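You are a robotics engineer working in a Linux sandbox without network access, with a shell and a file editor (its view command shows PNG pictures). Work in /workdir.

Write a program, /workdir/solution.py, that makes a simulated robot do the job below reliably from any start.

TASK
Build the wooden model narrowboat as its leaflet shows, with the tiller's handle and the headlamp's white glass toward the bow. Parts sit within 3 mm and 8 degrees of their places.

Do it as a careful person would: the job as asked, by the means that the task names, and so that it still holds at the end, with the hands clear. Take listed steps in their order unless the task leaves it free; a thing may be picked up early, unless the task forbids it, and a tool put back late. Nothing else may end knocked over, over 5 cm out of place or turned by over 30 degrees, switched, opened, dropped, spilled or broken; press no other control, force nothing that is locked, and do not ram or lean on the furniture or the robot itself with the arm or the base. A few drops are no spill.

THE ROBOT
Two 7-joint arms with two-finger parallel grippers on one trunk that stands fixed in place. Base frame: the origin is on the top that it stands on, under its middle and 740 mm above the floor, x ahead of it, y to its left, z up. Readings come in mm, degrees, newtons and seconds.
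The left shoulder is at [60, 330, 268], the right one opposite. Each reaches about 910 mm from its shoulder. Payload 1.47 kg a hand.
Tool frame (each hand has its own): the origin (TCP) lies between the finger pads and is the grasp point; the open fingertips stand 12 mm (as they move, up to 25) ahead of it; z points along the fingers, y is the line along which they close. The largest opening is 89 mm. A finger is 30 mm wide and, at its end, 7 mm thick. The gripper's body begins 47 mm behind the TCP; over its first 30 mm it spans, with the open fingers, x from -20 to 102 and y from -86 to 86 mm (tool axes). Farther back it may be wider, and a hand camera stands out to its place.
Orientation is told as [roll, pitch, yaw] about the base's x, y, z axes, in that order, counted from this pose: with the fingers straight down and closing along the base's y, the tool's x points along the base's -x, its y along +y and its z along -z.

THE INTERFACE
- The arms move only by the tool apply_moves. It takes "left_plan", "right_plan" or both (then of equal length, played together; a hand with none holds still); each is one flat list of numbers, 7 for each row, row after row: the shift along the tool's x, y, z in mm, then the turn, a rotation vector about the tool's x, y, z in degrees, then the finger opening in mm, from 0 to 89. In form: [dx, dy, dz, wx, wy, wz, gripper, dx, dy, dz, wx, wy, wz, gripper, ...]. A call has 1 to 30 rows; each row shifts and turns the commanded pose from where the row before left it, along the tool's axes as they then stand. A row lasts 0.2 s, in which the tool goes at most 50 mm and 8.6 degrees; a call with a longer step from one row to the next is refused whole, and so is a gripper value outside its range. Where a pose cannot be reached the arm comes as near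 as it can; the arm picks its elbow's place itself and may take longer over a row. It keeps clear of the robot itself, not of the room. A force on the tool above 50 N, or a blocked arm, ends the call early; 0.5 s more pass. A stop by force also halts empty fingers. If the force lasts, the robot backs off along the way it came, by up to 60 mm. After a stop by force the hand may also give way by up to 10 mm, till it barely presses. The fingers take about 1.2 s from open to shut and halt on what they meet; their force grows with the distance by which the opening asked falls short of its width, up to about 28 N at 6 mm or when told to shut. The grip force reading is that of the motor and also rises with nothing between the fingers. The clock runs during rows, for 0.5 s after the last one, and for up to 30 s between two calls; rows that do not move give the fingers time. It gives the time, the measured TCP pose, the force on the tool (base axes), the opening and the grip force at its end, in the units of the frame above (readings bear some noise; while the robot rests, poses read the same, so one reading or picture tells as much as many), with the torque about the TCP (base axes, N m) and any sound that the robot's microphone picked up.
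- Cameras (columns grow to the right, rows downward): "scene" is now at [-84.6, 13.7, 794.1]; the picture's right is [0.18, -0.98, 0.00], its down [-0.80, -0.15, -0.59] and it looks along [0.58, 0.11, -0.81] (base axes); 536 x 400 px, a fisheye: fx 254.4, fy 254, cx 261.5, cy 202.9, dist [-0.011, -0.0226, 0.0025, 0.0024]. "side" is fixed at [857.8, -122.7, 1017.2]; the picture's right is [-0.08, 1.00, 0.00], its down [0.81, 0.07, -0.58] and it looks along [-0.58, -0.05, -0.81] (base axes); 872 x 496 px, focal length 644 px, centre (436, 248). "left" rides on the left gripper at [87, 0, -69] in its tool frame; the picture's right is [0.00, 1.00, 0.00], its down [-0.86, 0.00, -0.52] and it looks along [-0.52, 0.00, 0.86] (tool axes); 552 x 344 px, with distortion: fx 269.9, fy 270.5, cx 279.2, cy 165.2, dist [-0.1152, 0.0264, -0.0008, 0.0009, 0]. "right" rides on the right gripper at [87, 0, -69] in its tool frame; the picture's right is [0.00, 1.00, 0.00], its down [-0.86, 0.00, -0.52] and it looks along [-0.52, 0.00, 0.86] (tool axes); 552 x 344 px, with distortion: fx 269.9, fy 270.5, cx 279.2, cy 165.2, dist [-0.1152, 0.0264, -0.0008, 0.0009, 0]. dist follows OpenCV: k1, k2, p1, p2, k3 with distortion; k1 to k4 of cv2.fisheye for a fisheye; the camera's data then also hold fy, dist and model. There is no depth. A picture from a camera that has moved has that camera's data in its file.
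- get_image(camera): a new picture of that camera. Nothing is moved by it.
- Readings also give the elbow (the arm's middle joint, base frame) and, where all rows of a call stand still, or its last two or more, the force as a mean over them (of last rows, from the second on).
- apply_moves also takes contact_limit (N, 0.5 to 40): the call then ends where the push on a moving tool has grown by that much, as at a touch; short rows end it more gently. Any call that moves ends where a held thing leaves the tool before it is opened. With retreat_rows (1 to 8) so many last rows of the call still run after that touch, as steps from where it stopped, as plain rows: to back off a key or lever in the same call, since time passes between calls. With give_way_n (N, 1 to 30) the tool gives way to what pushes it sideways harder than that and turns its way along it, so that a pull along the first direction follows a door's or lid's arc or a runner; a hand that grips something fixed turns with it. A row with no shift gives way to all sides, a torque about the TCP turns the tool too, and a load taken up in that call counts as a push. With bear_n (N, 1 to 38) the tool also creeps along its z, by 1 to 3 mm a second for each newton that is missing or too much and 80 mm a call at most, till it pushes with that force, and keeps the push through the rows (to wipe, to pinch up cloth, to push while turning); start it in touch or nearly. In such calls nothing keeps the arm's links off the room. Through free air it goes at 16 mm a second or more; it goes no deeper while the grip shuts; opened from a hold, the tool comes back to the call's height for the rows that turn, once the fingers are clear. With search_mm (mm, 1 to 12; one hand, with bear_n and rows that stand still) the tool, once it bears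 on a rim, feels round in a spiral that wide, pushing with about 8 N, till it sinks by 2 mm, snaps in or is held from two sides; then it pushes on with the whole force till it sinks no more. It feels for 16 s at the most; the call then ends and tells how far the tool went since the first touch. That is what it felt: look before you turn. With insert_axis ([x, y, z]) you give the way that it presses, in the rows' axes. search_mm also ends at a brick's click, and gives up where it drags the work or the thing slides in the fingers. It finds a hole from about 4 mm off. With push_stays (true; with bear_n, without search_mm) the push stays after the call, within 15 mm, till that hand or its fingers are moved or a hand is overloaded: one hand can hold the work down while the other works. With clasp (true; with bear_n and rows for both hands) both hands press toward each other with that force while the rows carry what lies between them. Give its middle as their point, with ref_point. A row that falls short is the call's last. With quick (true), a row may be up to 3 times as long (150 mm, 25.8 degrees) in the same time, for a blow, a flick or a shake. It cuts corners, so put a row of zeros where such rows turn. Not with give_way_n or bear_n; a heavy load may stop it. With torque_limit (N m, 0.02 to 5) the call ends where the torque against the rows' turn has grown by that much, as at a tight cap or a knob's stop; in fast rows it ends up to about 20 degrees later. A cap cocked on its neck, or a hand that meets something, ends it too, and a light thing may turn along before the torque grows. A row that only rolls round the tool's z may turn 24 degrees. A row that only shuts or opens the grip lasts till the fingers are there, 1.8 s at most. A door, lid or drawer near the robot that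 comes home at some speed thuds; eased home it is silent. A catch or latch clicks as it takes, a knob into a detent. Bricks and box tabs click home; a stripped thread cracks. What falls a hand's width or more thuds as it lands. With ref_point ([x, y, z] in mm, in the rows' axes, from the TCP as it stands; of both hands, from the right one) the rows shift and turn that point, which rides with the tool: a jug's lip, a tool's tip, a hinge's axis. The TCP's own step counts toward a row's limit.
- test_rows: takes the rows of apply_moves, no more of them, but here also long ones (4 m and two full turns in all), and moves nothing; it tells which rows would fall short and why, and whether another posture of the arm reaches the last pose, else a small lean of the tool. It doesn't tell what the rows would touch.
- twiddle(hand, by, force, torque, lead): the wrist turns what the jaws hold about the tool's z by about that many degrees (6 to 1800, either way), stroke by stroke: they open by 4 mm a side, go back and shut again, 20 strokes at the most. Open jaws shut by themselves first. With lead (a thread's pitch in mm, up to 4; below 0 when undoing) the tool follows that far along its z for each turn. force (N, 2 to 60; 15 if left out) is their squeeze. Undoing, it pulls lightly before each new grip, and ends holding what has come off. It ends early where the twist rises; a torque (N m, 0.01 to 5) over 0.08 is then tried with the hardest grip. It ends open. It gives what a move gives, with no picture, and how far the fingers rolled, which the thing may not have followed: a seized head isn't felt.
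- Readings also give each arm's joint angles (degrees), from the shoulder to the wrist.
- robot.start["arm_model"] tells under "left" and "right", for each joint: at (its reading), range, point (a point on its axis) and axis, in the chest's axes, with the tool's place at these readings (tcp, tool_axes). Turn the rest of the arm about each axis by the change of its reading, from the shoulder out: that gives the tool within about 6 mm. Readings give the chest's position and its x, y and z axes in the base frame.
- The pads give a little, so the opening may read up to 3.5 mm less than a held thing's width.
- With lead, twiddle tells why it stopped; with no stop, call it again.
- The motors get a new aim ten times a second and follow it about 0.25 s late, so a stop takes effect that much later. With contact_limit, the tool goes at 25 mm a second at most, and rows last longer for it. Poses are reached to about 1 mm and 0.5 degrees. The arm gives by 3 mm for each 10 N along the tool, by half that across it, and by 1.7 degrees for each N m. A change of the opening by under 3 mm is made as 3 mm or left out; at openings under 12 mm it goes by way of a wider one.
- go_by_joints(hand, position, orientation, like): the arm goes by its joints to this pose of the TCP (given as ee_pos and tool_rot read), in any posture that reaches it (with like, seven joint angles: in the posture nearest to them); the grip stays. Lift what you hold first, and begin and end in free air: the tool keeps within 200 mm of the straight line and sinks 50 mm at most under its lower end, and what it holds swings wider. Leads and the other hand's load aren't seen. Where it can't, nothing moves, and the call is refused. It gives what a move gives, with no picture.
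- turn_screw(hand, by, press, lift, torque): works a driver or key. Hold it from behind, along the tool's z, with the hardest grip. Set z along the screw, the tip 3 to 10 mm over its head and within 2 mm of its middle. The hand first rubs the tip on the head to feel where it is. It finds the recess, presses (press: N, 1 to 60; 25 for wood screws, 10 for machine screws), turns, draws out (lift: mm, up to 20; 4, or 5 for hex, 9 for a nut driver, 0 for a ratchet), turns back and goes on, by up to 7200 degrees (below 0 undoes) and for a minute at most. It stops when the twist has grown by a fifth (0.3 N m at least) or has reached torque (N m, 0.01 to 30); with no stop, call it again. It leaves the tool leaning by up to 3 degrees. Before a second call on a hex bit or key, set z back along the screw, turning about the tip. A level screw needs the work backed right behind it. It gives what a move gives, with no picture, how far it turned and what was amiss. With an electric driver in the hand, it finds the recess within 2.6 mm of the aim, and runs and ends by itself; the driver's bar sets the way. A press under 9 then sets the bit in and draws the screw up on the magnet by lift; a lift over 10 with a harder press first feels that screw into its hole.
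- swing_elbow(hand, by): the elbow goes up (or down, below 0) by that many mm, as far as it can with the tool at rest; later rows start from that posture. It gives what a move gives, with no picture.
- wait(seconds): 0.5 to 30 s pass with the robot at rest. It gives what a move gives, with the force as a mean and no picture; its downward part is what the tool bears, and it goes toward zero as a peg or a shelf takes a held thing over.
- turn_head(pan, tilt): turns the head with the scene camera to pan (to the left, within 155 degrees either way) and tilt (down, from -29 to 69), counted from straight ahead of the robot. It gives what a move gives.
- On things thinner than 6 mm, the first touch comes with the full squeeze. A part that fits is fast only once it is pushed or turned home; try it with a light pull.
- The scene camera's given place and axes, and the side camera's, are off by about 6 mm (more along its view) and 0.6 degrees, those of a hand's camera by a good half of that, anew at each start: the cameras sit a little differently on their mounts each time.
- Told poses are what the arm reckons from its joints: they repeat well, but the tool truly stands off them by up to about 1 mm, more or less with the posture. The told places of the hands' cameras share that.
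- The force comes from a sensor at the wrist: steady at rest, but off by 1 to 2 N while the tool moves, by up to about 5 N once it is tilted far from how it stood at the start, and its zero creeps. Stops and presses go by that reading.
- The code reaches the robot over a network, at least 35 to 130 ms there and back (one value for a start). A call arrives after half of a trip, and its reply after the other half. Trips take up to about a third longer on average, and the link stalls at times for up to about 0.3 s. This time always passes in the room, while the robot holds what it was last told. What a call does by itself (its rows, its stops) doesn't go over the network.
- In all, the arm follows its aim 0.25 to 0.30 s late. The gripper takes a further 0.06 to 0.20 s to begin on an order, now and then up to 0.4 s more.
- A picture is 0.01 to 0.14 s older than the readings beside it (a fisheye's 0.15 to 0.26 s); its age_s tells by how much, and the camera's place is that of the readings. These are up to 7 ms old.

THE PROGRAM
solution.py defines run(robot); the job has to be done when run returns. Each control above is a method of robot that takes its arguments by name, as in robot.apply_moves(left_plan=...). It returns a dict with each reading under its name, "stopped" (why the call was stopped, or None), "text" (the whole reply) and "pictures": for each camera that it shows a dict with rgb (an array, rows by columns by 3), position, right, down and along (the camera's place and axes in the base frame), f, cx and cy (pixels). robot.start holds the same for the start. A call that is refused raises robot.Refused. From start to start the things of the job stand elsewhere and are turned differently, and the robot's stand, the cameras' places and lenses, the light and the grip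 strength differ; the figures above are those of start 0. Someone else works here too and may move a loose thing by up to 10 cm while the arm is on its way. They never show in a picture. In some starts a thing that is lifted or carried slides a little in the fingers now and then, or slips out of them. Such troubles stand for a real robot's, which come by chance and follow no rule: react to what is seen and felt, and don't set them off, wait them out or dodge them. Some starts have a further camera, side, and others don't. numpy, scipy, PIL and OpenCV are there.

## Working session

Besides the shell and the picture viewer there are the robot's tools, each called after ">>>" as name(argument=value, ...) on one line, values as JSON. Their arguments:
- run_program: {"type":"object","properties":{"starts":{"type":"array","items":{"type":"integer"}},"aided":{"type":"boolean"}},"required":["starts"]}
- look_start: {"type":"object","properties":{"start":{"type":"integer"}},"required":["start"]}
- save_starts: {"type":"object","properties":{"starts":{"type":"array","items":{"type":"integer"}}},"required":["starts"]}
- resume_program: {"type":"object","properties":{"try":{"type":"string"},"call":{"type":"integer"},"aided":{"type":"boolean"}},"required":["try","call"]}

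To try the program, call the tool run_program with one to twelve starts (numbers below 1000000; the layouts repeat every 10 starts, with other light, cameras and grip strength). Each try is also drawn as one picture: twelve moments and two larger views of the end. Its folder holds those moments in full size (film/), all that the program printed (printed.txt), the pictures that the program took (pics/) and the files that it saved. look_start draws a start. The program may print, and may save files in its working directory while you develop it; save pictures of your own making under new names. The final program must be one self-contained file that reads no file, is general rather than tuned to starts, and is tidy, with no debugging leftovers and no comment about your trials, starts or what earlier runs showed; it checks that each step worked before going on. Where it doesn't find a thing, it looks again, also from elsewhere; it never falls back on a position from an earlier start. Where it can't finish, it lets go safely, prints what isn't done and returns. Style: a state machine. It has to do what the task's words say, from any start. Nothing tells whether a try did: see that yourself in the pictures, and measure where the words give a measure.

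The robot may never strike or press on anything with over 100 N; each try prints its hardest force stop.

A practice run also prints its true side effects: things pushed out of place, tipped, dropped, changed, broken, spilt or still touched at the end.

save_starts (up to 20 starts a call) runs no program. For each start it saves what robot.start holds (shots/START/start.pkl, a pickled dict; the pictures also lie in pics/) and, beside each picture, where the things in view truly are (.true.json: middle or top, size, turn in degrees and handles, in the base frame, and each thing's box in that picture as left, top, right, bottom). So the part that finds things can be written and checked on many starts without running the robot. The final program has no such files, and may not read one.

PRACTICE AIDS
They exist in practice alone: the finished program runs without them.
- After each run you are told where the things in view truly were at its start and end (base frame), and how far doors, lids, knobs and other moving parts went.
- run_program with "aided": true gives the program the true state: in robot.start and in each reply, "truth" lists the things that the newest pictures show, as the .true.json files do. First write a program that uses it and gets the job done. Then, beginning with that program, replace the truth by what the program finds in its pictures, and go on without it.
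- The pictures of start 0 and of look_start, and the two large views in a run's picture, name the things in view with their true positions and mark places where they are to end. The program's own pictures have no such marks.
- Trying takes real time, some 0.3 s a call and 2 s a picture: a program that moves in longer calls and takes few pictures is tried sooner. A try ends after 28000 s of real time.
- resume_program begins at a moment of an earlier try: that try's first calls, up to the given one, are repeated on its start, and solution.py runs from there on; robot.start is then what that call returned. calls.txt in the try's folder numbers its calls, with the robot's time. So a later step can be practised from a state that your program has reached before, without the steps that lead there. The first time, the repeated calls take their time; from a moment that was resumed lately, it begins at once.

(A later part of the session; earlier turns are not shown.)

>>> run_program(starts=[10,11,12,13,14,15,16,17,18,19], aided=true)

```text
start 10: the program ran to its end; ended at 181 s after 116 calls; force stops 0; side effects: none; picture: runs/008_start10/film.png
truly, at the start (base frame, mm): model hull middle [210.0, -70.0, 26.0], turned -77.0 degrees; red cabin middle [381.0, 282.0, 21.0], turned 128.0 degrees; blue cabin middle [366.0, 375.0, 17.0], turned -8.0 degrees; green cabin middle [193.0, 228.0, 21.0], turned 97.0 degrees; cabin roof middle [368.0, -77.0, 21.0], turned -82.0 degrees; model chimney middle [424.0, -538.0, 7.0], turned 30.0 degrees; model water can middle [137.0, -500.0, 10.0], turned 63.0 degrees; mushroom vent middle [375.0, -241.0, 12.0], turned -156.0 degrees; mushroom vent middle [515.0, -353.0, 12.0], turned 147.0 degrees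; model life ring middle [177.0, -457.0, 5.0], turned 163.0 degrees; model tiller middle [381.0, -346.0, 6.0], turned 152.0 degrees; bow board middle [257.0, -500.0, 32.0], turned -91.0 degrees; model headlamp middle [171.0, -315.0, 18.0], turned -96.0 degrees; model boat leaflet middle [535.0, -63.0, 133.0], turned -91.0 degrees; roof rest middle [368.0, -77.0, 6.0], turned -82.0 degrees
truly, at the end (base frame, mm): model hull middle [210.0, -70.0, 26.0], turned -77.0 degrees; red cabin middle [381.0, 282.0, 21.0], turned 128.0 degrees; blue cabin middle [366.0, 375.0, 17.0], turned -8.0 degrees; green cabin middle [193.0, 228.0, 21.0], turned 97.0 degrees; cabin roof middle [368.0, -77.0, 21.0], turned -82.0 degrees; model chimney middle [424.0, -538.0, 7.0], turned 30.0 degrees; model water can middle [137.0, -500.0, 10.0], turned 63.0 degrees; mushroom vent middle [375.0, -241.0, 12.0], turned -156.0 degrees; mushroom vent middle [515.0, -353.0, 12.0], turned 147.0 degrees; model life ring middle [177.0, -457.0, 5.0], turned 163.0 degrees; model tiller middle [381.0, -346.0, 6.0], turned 152.0 degrees; bow board middle [257.0, -500.0, 32.0], turned -91.0 degrees; model headlamp middle [171.0, -315.0, 18.0], turned -96.0 degrees; peg board middle [294.0, -423.0, 8.0], turned -91.0 degrees
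park True
REF left it found no way there; nothing moved [ 71.3  -3.2  -1.5 137.3  -3.   44.3  13.9] [ 77.6  20.1   0.  110.  -10.4  48.6 -95.6] [ 201. -197.  120.] [210. -61. 136.]
park True
NONE right [375.0, -241.0, 12.0] range(0, 360, 60)
NONE right [515.0, -353.0, 12.0] range(0, 360, 60)
NONE right [381.0, -346.0, 6.0] range(0, 360, 60)
REF right it found no way there; nothing moved [ -3.8 -20.9  19.6 136.5 150.9 -74.9 -36. ] [ 30.2 -10.6   1.2 159.8 169.1 -46.3 -20.1] [ 172. -314.   96.] [ 267. -404.  294.]
NONE right [171.0, -315.0, 18.0] range(0, 360, 60)
park True

start 11: the program ran to its end; ended at 225 s after 146 calls; force stops 0; side effects: none; picture: runs/008_start11/film.png
truly, at the start (base frame, mm): model hull middle [205.0, 80.0, 26.0], turned -90.0 degrees; red cabin middle [408.0, 454.0, 21.0], turned -66.0 degrees; blue cabin middle [282.0, 543.0, 17.0], turned -70.0 degrees; green cabin middle [229.0, 377.0, 21.0], turned -15.0 degrees; cabin roof middle [322.0, 109.0, 21.0], turned 87.0 degrees; model chimney middle [97.0, -151.0, 7.0], turned 116.0 degrees; model water can middle [322.0, -56.0, 10.0], turned -78.0 degrees; mushroom vent middle [372.0, -215.0, 12.0], turned -169.0 degrees; mushroom vent middle [58.0, -229.0, 12.0], turned -53.0 degrees; model life ring middle [330.0, -410.0, 5.0], turned 158.0 degrees; model tiller middle [367.0, -281.0, 6.0], turned 168.0 degrees; bow board middle [207.0, -379.0, 32.0], turned -92.0 degrees; model headlamp middle [110.0, -41.0, 18.0], turned 164.0 degrees; model boat leaflet middle [489.0, 127.0, 133.0], turned -92.0 degrees; black relay middle [570.0, -220.0, 26.0], turned 0.0 degrees; large orange fuse middle [624.0, -165.0, 23.0], turned -90.0 degrees
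truly, at the end (base frame, mm): model hull middle [205.0, 80.0, 26.0], turned -90.0 degrees; red cabin middle [408.0, 454.0, 21.0], turned -66.0 degrees; blue cabin middle [282.0, 543.0, 17.0], turned -70.0 degrees; green cabin middle [229.0, 377.0, 21.0], turned -15.0 degrees; cabin roof middle [322.0, 109.0, 21.0], turned 87.0 degrees; model chimney middle [97.0, -151.0, 7.0], turned 116.0 degrees; model water can middle [322.0, -56.0, 10.0], turned -78.0 degrees; mushroom vent middle [372.0, -215.0, 12.0], turned -169.0 degrees; mushroom vent middle [58.0, -229.0, 12.0], turned -53.0 degrees; model life ring middle [330.0, -410.0, 5.0], turned 158.0 degrees; model tiller middle [367.0, -281.0, 6.0], turned 168.0 degrees; bow board middle [207.0, -379.0, 32.0], turned -92.0 degrees; model headlamp middle [110.0, -41.0, 18.0], turned 164.0 degrees
park True
park True
NONE right [372.0, -215.0, 12.0] range(0, 360, 60)
NONE right [58.0, -229.0, 12.0] range(0, 360, 60)
NONE right [367.0, -281.0, 6.0] range(0, 360, 60)
NONE right [110.0, -41.0, 18.0] range(0, 360, 60)
park True

start 12: the program ran to its end; ended at 183 s after 118 calls; force stops 0; side effects: none; picture: runs/008_start12/film.png
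truly, at the start (base frame, mm): model hull middle [264.0, -89.0, 26.0], turned -91.0 degrees; red cabin middle [445.0, 209.0, 21.0], turned -177.0 degrees; blue cabin middle [117.0, -11.0, 17.0], turned -24.0 degrees; green cabin middle [212.0, 222.0, 21.0], turned -92.0 degrees; cabin roof middle [376.0, -31.0, 21.0], turned -86.0 degrees; model chimney middle [104.0, -197.0, 7.0], turned -145.0 degrees; model water can middle [345.0, -296.0, 10.0], turned -167.0 degrees; mushroom vent middle [159.0, -467.0, 12.0], turned -51.0 degrees; mushroom vent middle [174.0, -398.0, 12.0], turned 112.0 degrees; model life ring middle [420.0, -318.0, 5.0], turned -89.0 degrees; model tiller middle [265.0, -587.0, 6.0], turned 173.0 degrees; bow board middle [255.0, -503.0, 32.0], turned -90.0 degrees; model headlamp middle [123.0, -568.0, 18.0], turned 8.0 degrees; model boat leaflet middle [543.0, -50.0, 133.0], turned -91.0 degrees; roof rest middle [376.0, -31.0, 6.0], turned -86.0 degrees; large orange fuse middle [674.0, -315.0, 23.0], turned -90.0 degrees
truly, at the end (base frame, mm): model hull middle [264.0, -89.0, 26.0], turned -91.0 degrees; red cabin middle [445.0, 209.0, 21.0], turned -177.0 degrees; blue cabin middle [117.0, -11.0, 17.0], turned -24.0 degrees; green cabin middle [212.0, 222.0, 21.0], turned -92.0 degrees; cabin roof middle [376.0, -31.0, 21.0], turned -86.0 degrees; model chimney middle [104.0, -197.0, 7.0], turned -145.0 degrees; model water can middle [345.0, -296.0, 10.0], turned -167.0 degrees; mushroom vent middle [159.0, -467.0, 12.0], turned -51.0 degrees; mushroom vent middle [174.0, -398.0, 12.0], turned 112.0 degrees; model life ring middle [420.0, -318.0, 5.0], turned -89.0 degrees; model tiller middle [265.0, -587.0, 6.0], turned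 173.0 degrees; bow board middle [255.0, -503.0, 32.0], turned -90.0 degrees; model headlamp middle [123.0, -568.0, 18.0], turned 8.0 degrees; peg board middle [290.0, -425.0, 8.0], turned -90.0 degrees
park True
REF left it found no way there; nothing moved [ 57.4   6.    6.  127.8  -3.7  45.1   7.9] [ 75.9  24.7   0.  103.2 -10.1  50.6 -97.8] [ 223. -219.  120.] [274. -82. 128.]
park True
NONE right [117.0, -11.0, 17.0] range(0, 360, 60)
NONE right [345.0, -296.0, 10.0] range(0, 360, 60)
NONE right [174.0, -398.0, 12.0] range(0, 360, 60)
NONE right [420.0, -318.0, 5.0] range(0, 360, 60)
park True

start 13: the program ran to its end; ended at 163 s after 107 calls; force stops 0; side effects: none; picture: runs/008_start13/film.png
truly, at the start (base frame, mm): model hull middle [245.0, 16.0, 26.0], turned -90.0 degrees; red cabin middle [104.0, 174.0, 21.0], turned -101.0 degrees; blue cabin middle [394.0, 355.0, 17.0], turned 5.0 degrees; green cabin middle [518.0, 343.0, 21.0], turned -83.0 degrees; cabin roof middle [357.0, 16.0, 21.0], turned -85.0 degrees; model chimney middle [126.0, 91.0, 7.0], turned -35.0 degrees; model water can middle [459.0, -222.0, 10.0], turned -149.0 degrees; mushroom vent middle [421.0, -265.0, 12.0], turned -6.0 degrees; mushroom vent middle [388.0, -147.0, 12.0], turned 55.0 degrees; model life ring middle [182.0, -284.0, 5.0], turned -169.0 degrees; model tiller middle [348.0, -187.0, 6.0], turned -154.0 degrees; bow board middle [255.0, -403.0, 32.0], turned -90.0 degrees; model headlamp middle [83.0, -133.0, 18.0], turned 80.0 degrees; model boat leaflet middle [526.0, 38.0, 133.0], turned -92.0 degrees; peg board middle [290.0, -325.0, 8.0], turned -90.0 degrees; roof rest middle [357.0, 16.0, 6.0], turned -85.0 degrees
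truly, at the end (base frame, mm): model hull middle [245.0, 16.0, 26.0], turned -90.0 degrees; red cabin middle [104.0, 174.0, 21.0], turned -101.0 degrees; blue cabin middle [394.0, 355.0, 17.0], turned 5.0 degrees; green cabin middle [518.0, 343.0, 21.0], turned -83.0 degrees; cabin roof middle [357.0, 16.0, 21.0], turned -85.0 degrees; model chimney middle [126.0, 91.0, 7.0], turned -35.0 degrees; model water can middle [459.0, -222.0, 10.0], turned -149.0 degrees; mushroom vent middle [421.0, -265.0, 12.0], turned -6.0 degrees; mushroom vent middle [388.0, -147.0, 12.0], turned 55.0 degrees; model life ring middle [182.0, -284.0, 5.0], turned -169.0 degrees; model tiller middle [348.0, -187.0, 6.0], turned -154.0 degrees; bow board middle [255.0, -403.0, 32.0], turned -90.0 degrees; model headlamp middle [83.0, -133.0, 18.0], turned 80.0 degrees
park True
park True
NONE right [459.0, -222.0, 10.0] range(0, 360, 60)
NONE right [421.0, -265.0, 12.0] range(0, 360, 60)
NONE right [388.0, -147.0, 12.0] range(0, 360, 60)
NONE right [348.0, -187.0, 6.0] range(0, 360, 60)
park True

start 14: the program ran to its end; ended at 180 s after 107 calls; force stops 0; side effects: none; picture: runs/008_start14/film.png
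truly, at the start (base frame, mm): model hull middle [256.0, 29.0, 26.0], turned -90.0 degrees; red cabin middle [481.0, 340.0, 21.0], turned 77.0 degrees; blue cabin middle [283.0, 466.0, 17.0], turned 102.0 degrees; green cabin middle [253.0, 339.0, 21.0], turned 158.0 degrees; cabin roof middle [389.0, 68.0, 21.0], turned -86.0 degrees; model chimney middle [99.0, -64.0, 7.0], turned 63.0 degrees; model water can middle [408.0, -383.0, 10.0], turned -41.0 degrees; mushroom vent middle [135.0, -9.0, 12.0], turned -157.0 degrees; mushroom vent middle [387.0, -144.0, 12.0], turned 20.0 degrees; model life ring middle [310.0, -328.0, 5.0], turned 50.0 degrees; model tiller middle [460.0, -235.0, 6.0], turned 176.0 degrees; bow board middle [162.0, -416.0, 32.0], turned -104.0 degrees; model headlamp middle [382.0, -215.0, 18.0], turned -153.0 degrees; model boat leaflet middle [547.0, 44.0, 133.0], turned -90.0 degrees; roof rest middle [389.0, 68.0, 6.0], turned -86.0 degrees; grey relay middle [620.0, -360.0, 26.0], turned 0.0 degrees
truly, at the end (base frame, mm): model hull middle [256.0, 29.0, 26.0], turned -90.0 degrees; red cabin middle [481.0, 340.0, 21.0], turned 77.0 degrees; blue cabin middle [283.0, 466.0, 17.0], turned 102.0 degrees; green cabin middle [253.0, 339.0, 21.0], turned 158.0 degrees; cabin roof middle [389.0, 68.0, 21.0], turned -86.0 degrees; model chimney middle [99.0, -64.0, 7.0], turned 63.0 degrees; model water can middle [408.0, -383.0, 10.0], turned -41.0 degrees; mushroom vent middle [135.0, -9.0, 12.0], turned -157.0 degrees; mushroom vent middle [387.0, -144.0, 12.0], turned 20.0 degrees; model life ring middle [310.0, -328.0, 5.0], turned 50.0 degrees; model tiller middle [460.0, -235.0, 6.0], turned 176.0 degrees; bow board middle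 [162.0, -416.0, 32.0], turned -104.0 degrees; model headlamp middle [382.0, -215.0, 18.0], turned -153.0 degrees; peg board middle [214.0, -348.0, 8.0], turned -104.0 degrees
park True
park True
NONE right [99.0, -64.0, 7.0] range(0, 360, 60)
NONE right [408.0, -383.0, 10.0] range(0, 360, 60)
NONE right [387.0, -144.0, 12.0] range(0, 360, 60)
NONE right [460.0, -235.0, 6.0] range(0, 360, 60)
NONE right [382.0, -215.0, 18.0] range(0, 360, 60)
park True

start 15: the program ran to its end; ended at 165 s after 109 calls; force stops 0; side effects: none; picture: runs/008_start15/film.png
truly, at the start (base frame, mm): model hull middle [245.0, 113.0, 26.0], turned -93.0 degrees; red cabin middle [405.0, 516.0, 21.0], turned 45.0 degrees; blue cabin middle [354.0, 367.0, 17.0], turned -3.0 degrees; green cabin middle [204.0, 464.0, 21.0], turned -147.0 degrees; cabin roof middle [379.0, 137.0, 21.0], turned -87.0 degrees; model chimney middle [438.0, -181.0, 7.0], turned -54.0 degrees; model water can middle [84.0, -128.0, 10.0], turned 81.0 degrees; mushroom vent middle [497.0, -288.0, 12.0], turned 9.0 degrees; model life ring middle [241.0, -182.0, 21.0], turned -177.0 degrees; model tiller middle [522.0, -153.0, 6.0], turned 47.0 degrees; bow board middle [255.0, -303.0, 32.0], turned -90.0 degrees; model headlamp middle [384.0, -52.0, 18.0], turned -93.0 degrees; model boat leaflet middle [528.0, 140.0, 133.0], turned -89.0 degrees; roof rest middle [379.0, 137.0, 6.0], turned -87.0 degrees; black relay middle [620.0, -170.0, 26.0], turned 0.0 degrees; large orange fuse middle [674.0, -115.0, 23.0], turned -90.0 degrees
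truly, at the end (base frame, mm): model hull middle [245.0, 113.0, 26.0], turned -93.0 degrees; red cabin middle [405.0, 516.0, 21.0], turned 45.0 degrees; blue cabin middle [354.0, 367.0, 17.0], turned -3.0 degrees; green cabin middle [204.0, 464.0, 21.0], turned -147.0 degrees; cabin roof middle [379.0, 137.0, 21.0], turned -87.0 degrees; model chimney middle [438.0, -181.0, 7.0], turned -54.0 degrees; model water can middle [84.0, -128.0, 10.0], turned 81.0 degrees; mushroom vent middle [24.0, 81.0, 12.0], turned -145.0 degrees; mushroom vent middle [497.0, -288.0, 12.0], turned 9.0 degrees; model life ring middle [241.0, -182.0, 21.0], turned -177.0 degrees; model tiller middle [522.0, -153.0, 6.0], turned 47.0 degrees; bow board middle [255.0, -303.0, 32.0], turned -90.0 degrees; model headlamp middle [384.0, -52.0, 18.0], turned -93.0 degrees
park True
park True
NONE right [438.0, -181.0, 7.0] range(0, 360, 60)
NONE right [497.0, -288.0, 12.0] range(0, 360, 60)
NONE right [522.0, -153.0, 6.0] range(0, 360, 60)
NONE right [384.0, -52.0, 18.0] range(0, 360, 60)
park True

start 16: the program ran to its end; ended at 181 s after 122 calls; force stops 0; side effects: none; picture: runs/008_start16/film.png
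truly, at the start (base frame, mm): model hull middle [255.0, -70.0, 26.0], turned -90.0 degrees; red cabin middle [124.0, 88.0, 21.0], turned -46.0 degrees; blue cabin middle [224.0, 403.0, 17.0], turned -101.0 degrees; green cabin middle [275.0, 256.0, 21.0], turned -36.0 degrees; cabin roof middle [369.0, -33.0, 21.0], turned -92.0 degrees; model chimney middle [411.0, -426.0, 7.0], turned 66.0 degrees; model water can middle [523.0, -311.0, 10.0], turned -152.0 degrees; mushroom vent middle [477.0, -459.0, 12.0], turned -146.0 degrees; mushroom vent middle [45.0, -476.0, 12.0], turned 81.0 degrees; model life ring middle [367.0, -444.0, 15.0], turned 85.0 degrees; model tiller middle [403.0, -288.0, 6.0], turned 81.0 degrees; bow board middle [255.0, -503.0, 32.0], turned -90.0 degrees; model headlamp middle [172.0, -461.0, 18.0], turned -152.0 degrees; model boat leaflet middle [531.0, -22.0, 133.0], turned -90.0 degrees; roof rest middle [369.0, -33.0, 6.0], turned -92.0 degrees; peg board middle [290.0, -425.0, 8.0], turned -90.0 degrees
truly, at the end (base frame, mm): model hull middle [255.0, -70.0, 26.0], turned -90.0 degrees; red cabin middle [124.0, 88.0, 21.0], turned -46.0 degrees; blue cabin middle [224.0, 403.0, 17.0], turned -101.0 degrees; green cabin middle [275.0, 256.0, 21.0], turned -36.0 degrees; cabin roof middle [369.0, -33.0, 21.0], turned -92.0 degrees; model chimney middle [411.0, -426.0, 7.0], turned 66.0 degrees; model water can middle [523.0, -311.0, 10.0], turned -152.0 degrees; mushroom vent middle [477.0, -459.0, 12.0], turned -146.0 degrees; mushroom vent middle [45.0, -476.0, 12.0], turned 81.0 degrees; model life ring middle [367.0, -444.0, 15.0], turned 85.0 degrees; model tiller middle [403.0, -288.0, 6.0], turned 81.0 degrees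; bow board middle [255.0, -503.0, 32.0], turned -90.0 degrees; model headlamp middle [172.0, -461.0, 18.0], turned -152.0 degrees; peg board middle [290.0, -425.0, 8.0], turned -90.0 degrees
park True
REF left it found no way there; nothing moved [ 47.4 -17.5   2.7 157.    5.4  39.4 110.9] [ 76.3  26.4   0.   99.7  -9.5  55.8 -73.2] [ 220. -216.  120.] [263.  77. 108.]
REF left it found no way there; nothing moved [ 58.8   2.1   4.3 132.6  -2.5  44.4   6.9] [ 76.1  21.2   0.  108.4 -10.3  48.9 -97.2] [ 216. -200.  120.] [264. -62. 128.]
park True
NONE right [411.0, -426.0, 7.0] range(0, 360, 60)
NONE right [523.0, -311.0, 10.0] range(0, 360, 60)
NONE right [477.0, -459.0, 12.0] range(0, 360, 60)
NONE right [367.0, -444.0, 15.0] range(0, 360, 60)
NONE right [403.0, -288.0, 6.0] range(0, 360, 60)
park True

start 17: the program ran to its end; ended at 189 s after 121 calls; force stops 0; side effects: none; picture: runs/008_start17/film.png
truly, at the start (base frame, mm): model hull middle [224.0, 27.0, 26.0], turned -93.0 degrees; red cabin middle [462.0, 328.0, 21.0], turned -78.0 degrees; blue cabin middle [465.0, 478.0, 17.0], turned -59.0 degrees; green cabin middle [207.0, 373.0, 21.0], turned 109.0 degrees; cabin roof middle [367.0, 62.0, 21.0], turned -92.0 degrees; model chimney middle [403.0, -146.0, 7.0], turned -126.0 degrees; model water can middle [296.0, -140.0, 10.0], turned 101.0 degrees; mushroom vent middle [494.0, -330.0, 12.0], turned 108.0 degrees; model life ring middle [396.0, -466.0, 5.0], turned -127.0 degrees; model tiller middle [390.0, -258.0, 6.0], turned 129.0 degrees; bow board middle [229.0, -441.0, 32.0], turned -86.0 degrees; model headlamp middle [475.0, -215.0, 18.0], turned 39.0 degrees; model boat leaflet middle [534.0, 34.0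, 133.0], turned -92.0 degrees; roof rest middle [367.0, 62.0, 6.0], turned -92.0 degrees; peg board middle [259.0, -360.0, 8.0], turned -86.0 degrees; black relay middle [620.0, -270.0, 26.0], turned 0.0 degrees
truly, at the end (base frame, mm): model hull middle [224.0, 27.0, 26.0], turned -93.0 degrees; red cabin middle [462.0, 328.0, 21.0], turned -78.0 degrees; blue cabin middle [465.0, 478.0, 17.0], turned -59.0 degrees; green cabin middle [207.0, 373.0, 21.0], turned 109.0 degrees; cabin roof middle [367.0, 62.0, 21.0], turned -92.0 degrees; model chimney middle [403.0, -146.0, 7.0], turned -126.0 degrees; model water can middle [296.0, -140.0, 10.0], turned 101.0 degrees; mushroom vent middle [494.0, -330.0, 12.0], turned 108.0 degrees; mushroom vent middle [87.0, -160.0, 12.0], turned -63.0 degrees; model life ring middle [396.0, -466.0, 5.0], turned -127.0 degrees; model tiller middle [390.0, -258.0, 6.0], turned 129.0 degrees; model headlamp middle [475.0, -215.0, 18.0], turned 39.0 degrees; peg board middle [259.0, -360.0, 8.0], turned -86.0 degrees
park True
park True
NONE right [403.0, -146.0, 7.0] range(0, 360, 60)
NONE right [494.0, -330.0, 12.0] range(0, 360, 60)
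NONE right [396.0, -466.0, 5.0] range(0, 360, 60)
NONE right [390.0, -258.0, 6.0] range(0, 360, 60)
NONE right [475.0, -215.0, 18.0] range(0, 360, 60)
REF right it found no way there; nothing moved [ -20.   -39.9   -0.6  129.5 -108.8  -22.   -23.8] [ -55.3  -60.8  -14.1  130.7 -112.8  -25.4  -60.9] [ 255. -535.  671.] [ 484. -326.  556.]
park True

start 18: the program ran to its end; ended at 206 s after 132 calls; force stops 0; side effects: none; picture: runs/008_start18/film.png
truly, at the start (base frame, mm): model hull middle [269.0, 189.0, 26.0], turned -89.0 degrees; red cabin middle [63.0, 129.0, 21.0], turned -58.0 degrees; blue cabin middle [343.0, 479.0, 17.0], turned 27.0 degrees; green cabin middle [136.0, 507.0, 21.0], turned 78.0 degrees; cabin roof middle [372.0, 137.0, 21.0], turned -89.0 degrees; model chimney middle [546.0, -305.0, 7.0], turned -52.0 degrees; model water can middle [488.0, -176.0, 10.0], turned 137.0 degrees; mushroom vent middle [406.0, -153.0, 12.0], turned 50.0 degrees; mushroom vent middle [161.0, -283.0, 12.0], turned 82.0 degrees; model life ring middle [184.0, -230.0, 5.0], turned -154.0 degrees; model tiller middle [227.0, -44.0, 6.0], turned -113.0 degrees; bow board middle [257.0, -287.0, 32.0], turned -92.0 degrees; model headlamp middle [88.0, -234.0, 18.0], turned 120.0 degrees; model boat leaflet middle [541.0, 151.0, 133.0], turned -91.0 degrees; peg board middle [294.0, -210.0, 8.0], turned -92.0 degrees; roof rest middle [372.0, 137.0, 6.0], turned -89.0 degrees
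truly, at the end (base frame, mm): model hull middle [269.0, 189.0, 26.0], turned -89.0 degrees; red cabin middle [63.0, 129.0, 21.0], turned -58.0 degrees; blue cabin middle [343.0, 479.0, 17.0], turned 27.0 degrees; green cabin middle [136.0, 507.0, 21.0], turned 78.0 degrees; cabin roof middle [372.0, 137.0, 21.0], turned -89.0 degrees; model chimney middle [546.0, -305.0, 7.0], turned -52.0 degrees; model water can middle [488.0, -176.0, 10.0], turned 137.0 degrees; mushroom vent middle [406.0, -153.0, 12.0], turned 50.0 degrees; mushroom vent middle [161.0, -283.0, 12.0], turned 82.0 degrees; model life ring middle [184.0, -230.0, 5.0], turned -154.0 degrees; model tiller middle [227.0, -44.0, 6.0], turned -113.0 degrees; bow board middle [257.0, -287.0, 32.0], turned -92.0 degrees; model headlamp middle [88.0, -234.0, 18.0], turned 120.0 degrees
park True
park True
NONE right [546.0, -305.0, 7.0] range(0, 360, 60)
NONE right [488.0, -176.0, 10.0] range(0, 360, 60)
NONE right [406.0, -153.0, 12.0] range(0, 360, 60)
NONE right [161.0, -283.0, 12.0] range(0, 360, 60)
NONE right [88.0, -234.0, 18.0] range(0, 360, 60)
park True

start 19: the program ran to its end; ended at 223 s after 133 calls; force stops 0; side effects: none; picture: runs/008_start19/film.png
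truly, at the start (base frame, mm): model hull middle [205.0, -20.0, 26.0], turned -90.0 degrees; red cabin middle [246.0, 258.0, 21.0], turned -45.0 degrees; blue cabin middle [76.0, 204.0, 17.0], turned 38.0 degrees; green cabin middle [382.0, 304.0, 21.0], turned -46.0 degrees; cabin roof middle [330.0, -19.0, 21.0], turned -92.0 degrees; model chimney middle [106.0, -80.0, 7.0], turned 135.0 degrees; model water can middle [351.0, -330.0, 10.0], turned -108.0 degrees; mushroom vent middle [384.0, -478.0, 12.0], turned -173.0 degrees; mushroom vent middle [322.0, -267.0, 12.0], turned -142.0 degrees; model life ring middle [289.0, -181.0, 5.0], turned 108.0 degrees; model tiller middle [105.0, -217.0, 6.0], turned 85.0 degrees; bow board middle [179.0, -446.0, 32.0], turned -87.0 degrees; model headlamp middle [376.0, -380.0, 18.0], turned 88.0 degrees; model boat leaflet middle [483.0, -7.0, 133.0], turned -88.0 degrees; roof rest middle [330.0, -19.0, 6.0], turned -92.0 degrees; grey relay middle [570.0, -410.0, 26.0], turned 0.0 degrees
truly, at the end (base frame, mm): model hull middle [205.0, -20.0, 26.0], turned -90.0 degrees; red cabin middle [246.0, 258.0, 21.0], turned -45.0 degrees; blue cabin middle [76.0, 204.0, 17.0], turned 38.0 degrees; green cabin middle [382.0, 304.0, 21.0], turned -46.0 degrees; cabin roof middle [330.0, -19.0, 21.0], turned -92.0 degrees; model chimney middle [106.0, -80.0, 7.0], turned 135.0 degrees; model water can middle [351.0, -330.0, 10.0], turned -108.0 degrees; mushroom vent middle [384.0, -478.0, 12.0], turned -173.0 degrees; mushroom vent middle [322.0, -267.0, 12.0], turned -142.0 degrees; model life ring middle [289.0, -181.0, 5.0], turned 108.0 degrees; model tiller middle [105.0, -217.0, 6.0], turned 85.0 degrees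; bow board middle [179.0, -446.0, 32.0], turned -87.0 degrees; model headlamp middle [376.0, -380.0, 18.0], turned 88.0 degrees; peg board middle [210.0, -367.0, 8.0], turned -87.0 degrees
park True
REF left it found no way there; nothing moved [ 6.60e+01 -9.30e+00 -1.00e-01  1.42e+02 -2.40e+00  4.82e+01  2.23e+01] [ 8.030e+01  1.620e+01  1.000e-01  1.148e+02 -9.900e+00  5.150e+01
 -6.830e+01] [ 170. -166.  120.] [220. -16. 142.]
park True
NONE right [351.0, -330.0, 10.0] range(0, 360, 60)
REF right it found no way there; nothing moved [ -21.1  -77.    36.2  143.7  -47.8  -44.9 -126.9] [ -21.6  -90.6   58.   164.6 -134.2  -88.  -129.2] [ 104. -216.  134.] [233.  74. 587.]
NONE right [105.0, -217.0, 6.0] range(0, 360, 60)
NONE right [376.0, -380.0, 18.0] range(0, 360, 60)
park True
```

```bash
cd /workdir && ls && wc -l src/* dev/*
```

```text
dev
pics
runs
sheet.py
shots
solution.py
src
start0
v
  214 src/a_geometry.py
   89 src/b_kit.py
  144 src/d_body.py
  231 src/e_motion.py
   44 dev/cal0.py
   41 dev/kin0.py
   45 dev/lib0.py
   21 dev/m1.py
   56 dev/meas1.py
   49 dev/meas2.py
   21 dev/o1.py
    1 dev/offL0.npy
    2 dev/offL0b.npy
    1 dev/offR4.npy
   26 dev/t1.py
   33 dev/t2.py
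   23 dev/t3.py
   34 dev/t4.py
   43 dev/t5.py
   40 dev/vis0.py
 1158 total
```

```bash
cd /workdir && cat src/a_geometry.py src/b_kit.py
```

```text
"""Builds the wooden model narrowboat with two arms and their hand cameras.

Lengths are in mm, angles in degrees, poses are 4x4 matrices in the base frame.
"""
import functools
import itertools
from dataclasses import dataclass, field

import cv2
import numpy as np
from scipy.optimize import least_squares
from scipy.spatial import ConvexHull
from scipy.spatial.transform import Rotation

# ---------------------------------------------------------------- geometry

X, Y, Z = np.eye(3)
FINGERS_DOWN = np.diag([-1.0, 1.0, -1.0])


def unit(v):
    v = np.asarray(v, float)
    return v / (np.linalg.norm(v, axis=-1, keepdims=True) + 1e-12)


def frame(position=(0, 0, 0), rotation=None):
    pose = np.eye(4)
    pose[:3, 3] = position
    if rotation is not None:
        pose[:3, :3] = rotation
    return pose


def turn(rotvec):
    return frame(rotation=Rotation.from_rotvec(rotvec, degrees=True).as_matrix())


def flat(x, y, yaw, z=0.0):
    return frame((x, y, z)) @ turn(Z * yaw)


def inverse(pose):
    return frame(-pose[:3, :3].T @ pose[:3, 3], pose[:3, :3].T)


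def carry(pose, points):
    return np.asarray(points, float) @ pose[:3, :3].T + pose[:3, 3]


def nudge(pose, step, pivot=(0, 0, 0)):
    """The pose shifted by step[:3] and turned by step[3:] about its point `pivot` (outer axes)."""
    centre = carry(pose, pivot)
    return frame(centre + step[:3]) @ turn(step[3:]) @ frame(-centre) @ pose


def rotvec_of(pose):
    return Rotation.from_matrix(pose[:3, :3]).as_rotvec(degrees=True)


def angle_between(a, b):
    return np.degrees(np.arccos(np.clip((unit(a) * unit(b)).sum(-1), -1, 1)))


def swing(a, b):
    """The least turn that takes direction a to direction b."""
    axis = np.cross(unit(a), unit(b))
    if np.linalg.norm(axis) < 1e-9:
        axis = np.cross(a, X if abs(unit(a)[0]) < 0.9 else Y)
    return turn(unit(axis) * angle_between(a, b))


def gap_between(a, b, point=(0, 0, 0)):
    """How far two poses differ: distance of `point`, and angle."""
    return (np.linalg.norm(carry(a, point) - carry(b, point)),
            np.linalg.norm(rotvec_of(inverse(a) @ b)))


def yaw_of(pose):
    return np.degrees(np.arctan2(pose[1, 0], pose[0, 0]))


class Solid:
    """A convex body between two outlines that have equally many corners."""

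    def __init__(self, low, high, paint):
        self.low, self.high, self.paint = np.array(low, float), np.array(high, float), paint
        low, high = self.low, self.high
        self.corners = np.vstack([low, high])
        self.centre, self.least, self.most = self.corners.mean(0), self.corners.min(0), self.corners.max(0)
        self.radius = np.linalg.norm(self.corners - self.centre, axis=1).max()
        low2, high2 = np.roll(low, -1, 0), np.roll(high, -1, 0)
        caps = [np.cross(a, b).sum(0) for a, b in ((low, low2), (high, high2))]
        normals = unit(np.vstack([np.cross(high2 - low, high - low2), caps]))
        anchors = np.vstack([low, low[0], high[0]])
        self.normals = normals * np.sign(((anchors - self.centre) * normals).sum(1))[:, None]
        self.offsets = (self.normals * anchors).sum(1)

    def moved(self, pose):
        return Solid(carry(pose, self.low), carry(pose, self.high), self.paint)

    def clearance(self, points):
        """A lower bound of the points' distances from the body; below 0 inside it."""
        return (points @ self.normals.T - self.offsets).max(-1)

    def edges(self):
        """Each edge's two ends and two faces."""
        n = len(self.low)
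        for i in range(n):
            yield self.low[i], self.low[(i + 1) % n], i, n
            yield self.high[i], self.high[(i + 1) % n], i, n + 1
            yield self.low[i], self.high[i], i, (i - 1) % n

    def triangles(self):
        """Each triangle of the surface and its face."""
        n, low, high = len(self.low), self.low, self.high
        for i in range(n):
            j = (i + 1) % n
            yield (low[i], low[j], high[j]), i
            yield (low[i], high[j], high[i]), i
            yield (low[i], low[j], low.mean(0)), n
            yield (high[i], high[j], high.mean(0)), n + 1


def prism(outline, bottom, top, paint):
    return Solid([(x, y, bottom) for x, y in outline], [(x, y, top) for x, y in outline], paint)


def box(xs, ys, zs, paint):
    (a, b), (c, d) = xs, ys
    return prism([(a, c), (b, c), (b, d), (a, d)], *zs, paint)


def block(length, width, bottom, top, paint, x=0.0):
    return box((x - length / 2, x + length / 2), (-width / 2, width / 2), (bottom, top), paint)


def lathe(profile, paint, x=0.0, sides=20):
    """The solids of a turned piece; its profile lists (radius, height)."""
    a = np.arange(sides) * 2 * np.pi / sides
    rings = [np.c_[x + r * np.cos(a), r * np.sin(a), np.full(sides, z)] for r, z in profile]
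    return [Solid(low, high, paint) for low, high in zip(rings, rings[1:]) if high[0, 2] > low[0, 2]]


def rod(radius, bottom, top, paint, x=0.0, sides=20):
    return lathe([(radius, bottom), (radius, top)], paint, x, sides)


def mirrored(half):
    return list(half) + [(x, -y) for x, y in reversed(half)]


def moved(solids, pose):
    return [solid.moved(pose) for solid in solids]


def cast(solids, origin, rays):
    """Depth, paint (-1 for a miss) and normal of what each unit ray meets first."""
    depth = np.full(len(rays), np.inf)
    paint = np.full(len(rays), -1)
    normal = np.zeros((len(rays), 3))
    for solid in solids:
        to_centre = solid.centre - origin
        near = np.flatnonzero(to_centre @ to_centre - (rays @ to_centre) ** 2 < solid.radius ** 2)
        if not len(near):
            continue
        slope = rays[near] @ solid.normals.T
        reach = (solid.offsets - solid.normals @ origin) / np.where(slope == 0, 1e-12, slope)
        entries = np.where(slope < 0, reach, -np.inf)
        entry = entries.max(1)
        hit = (entry < np.where(slope >= 0, reach, np.inf).min(1)) & (entry > 0) & (entry < depth[near])
        depth[near[hit]], paint[near[hit]] = entry[hit], solid.paint
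        normal[near[hit]] = solid.normals[entries[hit].argmax(1)]
    return depth, paint, normal


class Shape:
    """Solids in a thing's own frame, with points spread over their edges and their surface."""

    def __init__(self, solids, step=1.5, samples=400):
        self.solids = solids
        self.corners = np.vstack([solid.corners for solid in solids])
        self.corners = self.corners[ConvexHull(self.corners).vertices]
        self.centre = (self.corners.min(0) + self.corners.max(0)) / 2
        self.radius = np.linalg.norm(self.corners - self.centre, axis=1).max()
        self._spread_on_edges(step)
        self._spread_on_surface(samples)

    def _spread_on_edges(self, step):
        rows = []
        for solid in self.solids:
            for a, b, one, other in solid.edges():
                length = np.linalg.norm(b - a)
                if length > 0.8:
                    count = max(1, round(length / step), min(3, round(length / 1.5)))
                    rest = np.r_[(b - a) / length, solid.normals[one], solid.normals[other]]
                    rows += [np.r_[a + (b - a) * (k + 0.5) / count, rest] for k in range(count)]
        rows = np.array(rows)
        rows = rows[self.clearance(rows[:, :3]) > -0.05]
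        self.edge, self.tangent, self.face_a, self.face_b = np.hsplit(rows, 4)

    def _spread_on_surface(self, samples):
        faces = [(corners, solid.normals[face], solid.paint)
                 for solid in self.solids for corners, face in solid.triangles()]
        corners, normals, paints = (np.array(column) for column in zip(*faces))
        areas = np.linalg.norm(np.cross(corners[:, 1] - corners[:, 0], corners[:, 2] - corners[:, 0]), axis=1) / 2
        chosen = np.searchsorted(np.cumsum(areas), (np.arange(samples) + 0.5) / samples * areas.sum())
        shares = np.random.default_rng(0).dirichlet([1, 1, 1], samples)
        points = (corners[chosen] * shares[:, :, None]).sum(1)
        bare = self.clearance(points + 0.01 * normals[chosen]) > 0
        self.skin, self.skin_normal, self.skin_paint = points[bare], normals[chosen][bare], paints[chosen][bare]
        self.skin_area = areas.sum() / samples

    def clearance(self, points):
        return np.min([solid.clearance(points) for solid in self.solids], axis=0)


# ---------------------------------------------------------------- the kit

RED, GREEN, BLUE, ORANGE, YELLOW, BRASS, BLACK, CREAM, GREY, WALNUT, PINE, WHITE = range(12)
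INK = 0.03  # thickness given to painted marks and to the mouths of holes
DECK, CABIN_HEIGHT, ROOF_THICKNESS = 42.0, 34.0, 9.0
BOARD_HEIGHT, REST_HEIGHT = 16.0, 12.0
DECK_OUTLINE = mirrored([(-190, 12), (-183, 25), (-165, 34), (110, 34), (140, 29), (170, 17), (192, 2)])
SIDEWAYS = frame(rotation=[[0, 0, 1], [1, 0, 0], [0, 1, 0]])  # stands a drawing up, facing along x


def dowel(bottom, top, x=0.0, paint=PINE):
    return rod(2.9, bottom, top, paint, x, sides=12)


def hull_solids():
    solids = [block(420, 100, 0, 8.5, WALNUT), prism(DECK_OUTLINE, 8.5, 31, BLACK),
              prism(DECK_OUTLINE, 31, DECK, GREY), block(6.6, 24.8, DECK, DECK + INK, BLACK, 125)]
    solids += [block(6.6, 6.6, DECK, DECK + INK, BLACK, x) for x in (-172, 163)]
    for x in (-128.5, -80.5, -57.5, -29.5, -6.5, 90.5):
        solids += dowel(DECK, DECK + 9, x)
    return solids


def cabin_solids(length, paint, peg):
    solids = [block(length, 56, 0, CABIN_HEIGHT, paint)]
    for end in (-1, 1):
        solids += rod(3.4, -INK, 0, BLACK, end * (length / 2 - 11), sides=12)
    return solids + (dowel(CABIN_HEIGHT, CABIN_HEIGHT + 8) if peg else [])


def roof_solids():
    top = ROOF_THICKNESS
    solids = [block(245, 58, 0, top, CREAM)] + rod(8, top, top + 8, PINE, 27.5)
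    solids += [box((-118.5, 118.5), (side * 24.5, side * 28.7), (top, top + 2), RED) for side in (-1, 1)]
    for x in (-107.5, -85.5, -55.5, -15.5, 61, 101.5):
        solids += rod(3.2, -INK, top + INK, BLACK, x, sides=12)
    return solids


def striped(heights, paints, piece):
    return [solid for low, high, paint in zip(heights, heights[1:], itertools.cycle(paints))
            for solid in piece(low, high, paint)]


def chimney_solids():
    return dowel(-7.5, 0) + striped([0, 20, 23.3, 26.2, 29.5, 32.4, 35.7, 36.4], [BLACK, BRASS],
                                    lambda low, high, paint: rod(6.8, low, high, paint))


def can_solids():
    def belt(low, high, paint):
        return lathe([(10.5 - low / 36, low), (10.5 - high / 36, high)], paint)

    return (dowel(-7.5, 0) + striped([0, 2, 4.4, 14.6, 17, 18], [YELLOW, RED], belt)
            + lathe([(10, 18), (7.2, 21.5), (6.7, 24.4), (2, 26)], YELLOW))


def vent_solids():
    return dowel(-7.5, 0, paint=BRASS) + lathe(
        [(7, 0), (7, 5), (10, 5), (10, 11), (7.7, 13.4), (4.2, 15)], BRASS)


def ring_solids():
    angles = np.linspace(0, 2 * np.pi, 21)
    return [prism([(r * np.cos(t), r * np.sin(t)) for r, t in ((8.7, a), (16.5, a), (16.5, b), (8.7, b))],
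                  0, 9, ORANGE) for a, b in zip(angles, angles[1:])]


def tiller_solids():
    post = striped([0, 10.2, 15, 24.1, 28.9, 49.3], [RED, CREAM],
                   lambda low, high, paint: [block(12, 12, low, high, paint)])
    handle = moved(rod(2.9, 0, 27.6, CREAM, sides=12), frame((0, 0, 40.6)) @ turn(Y * 82))
    return [block(6, 6, -9, 0, PINE)] + post + handle


def lamp_solids():
    drum = lathe([(5.2, -7.8), (7.9, -4.2), (7.9, 7)], BRASS) + lathe([(6.8, 7), (3, 8.9)], WHITE)
    return [block(6, 6, -9, 0, BRASS), block(10.8, 10.8, 0, 11, BRASS)] + moved(drum, frame((0, 0, 19)) @ SIDEWAYS)


def bow_board_solids():
    def diamond(size, depth, paint):
        return prism([(size, 18), (0, 18 + size), (-size, 18), (0, 18 - size)], -depth, depth, paint)

    plate = prism([(25.7, 0), (25.7, 10), (6, 40), (-6, 40), (-25.7, 10), (-25.7, 0)], -4, 4, BLUE)
    return [block(6, 24, -9, 0, PINE)] + moved(
        [plate, diamond(13.3, 4 + INK, CREAM), diamond(6.1, 4 + 2 * INK, RED)], SIDEWAYS)
```

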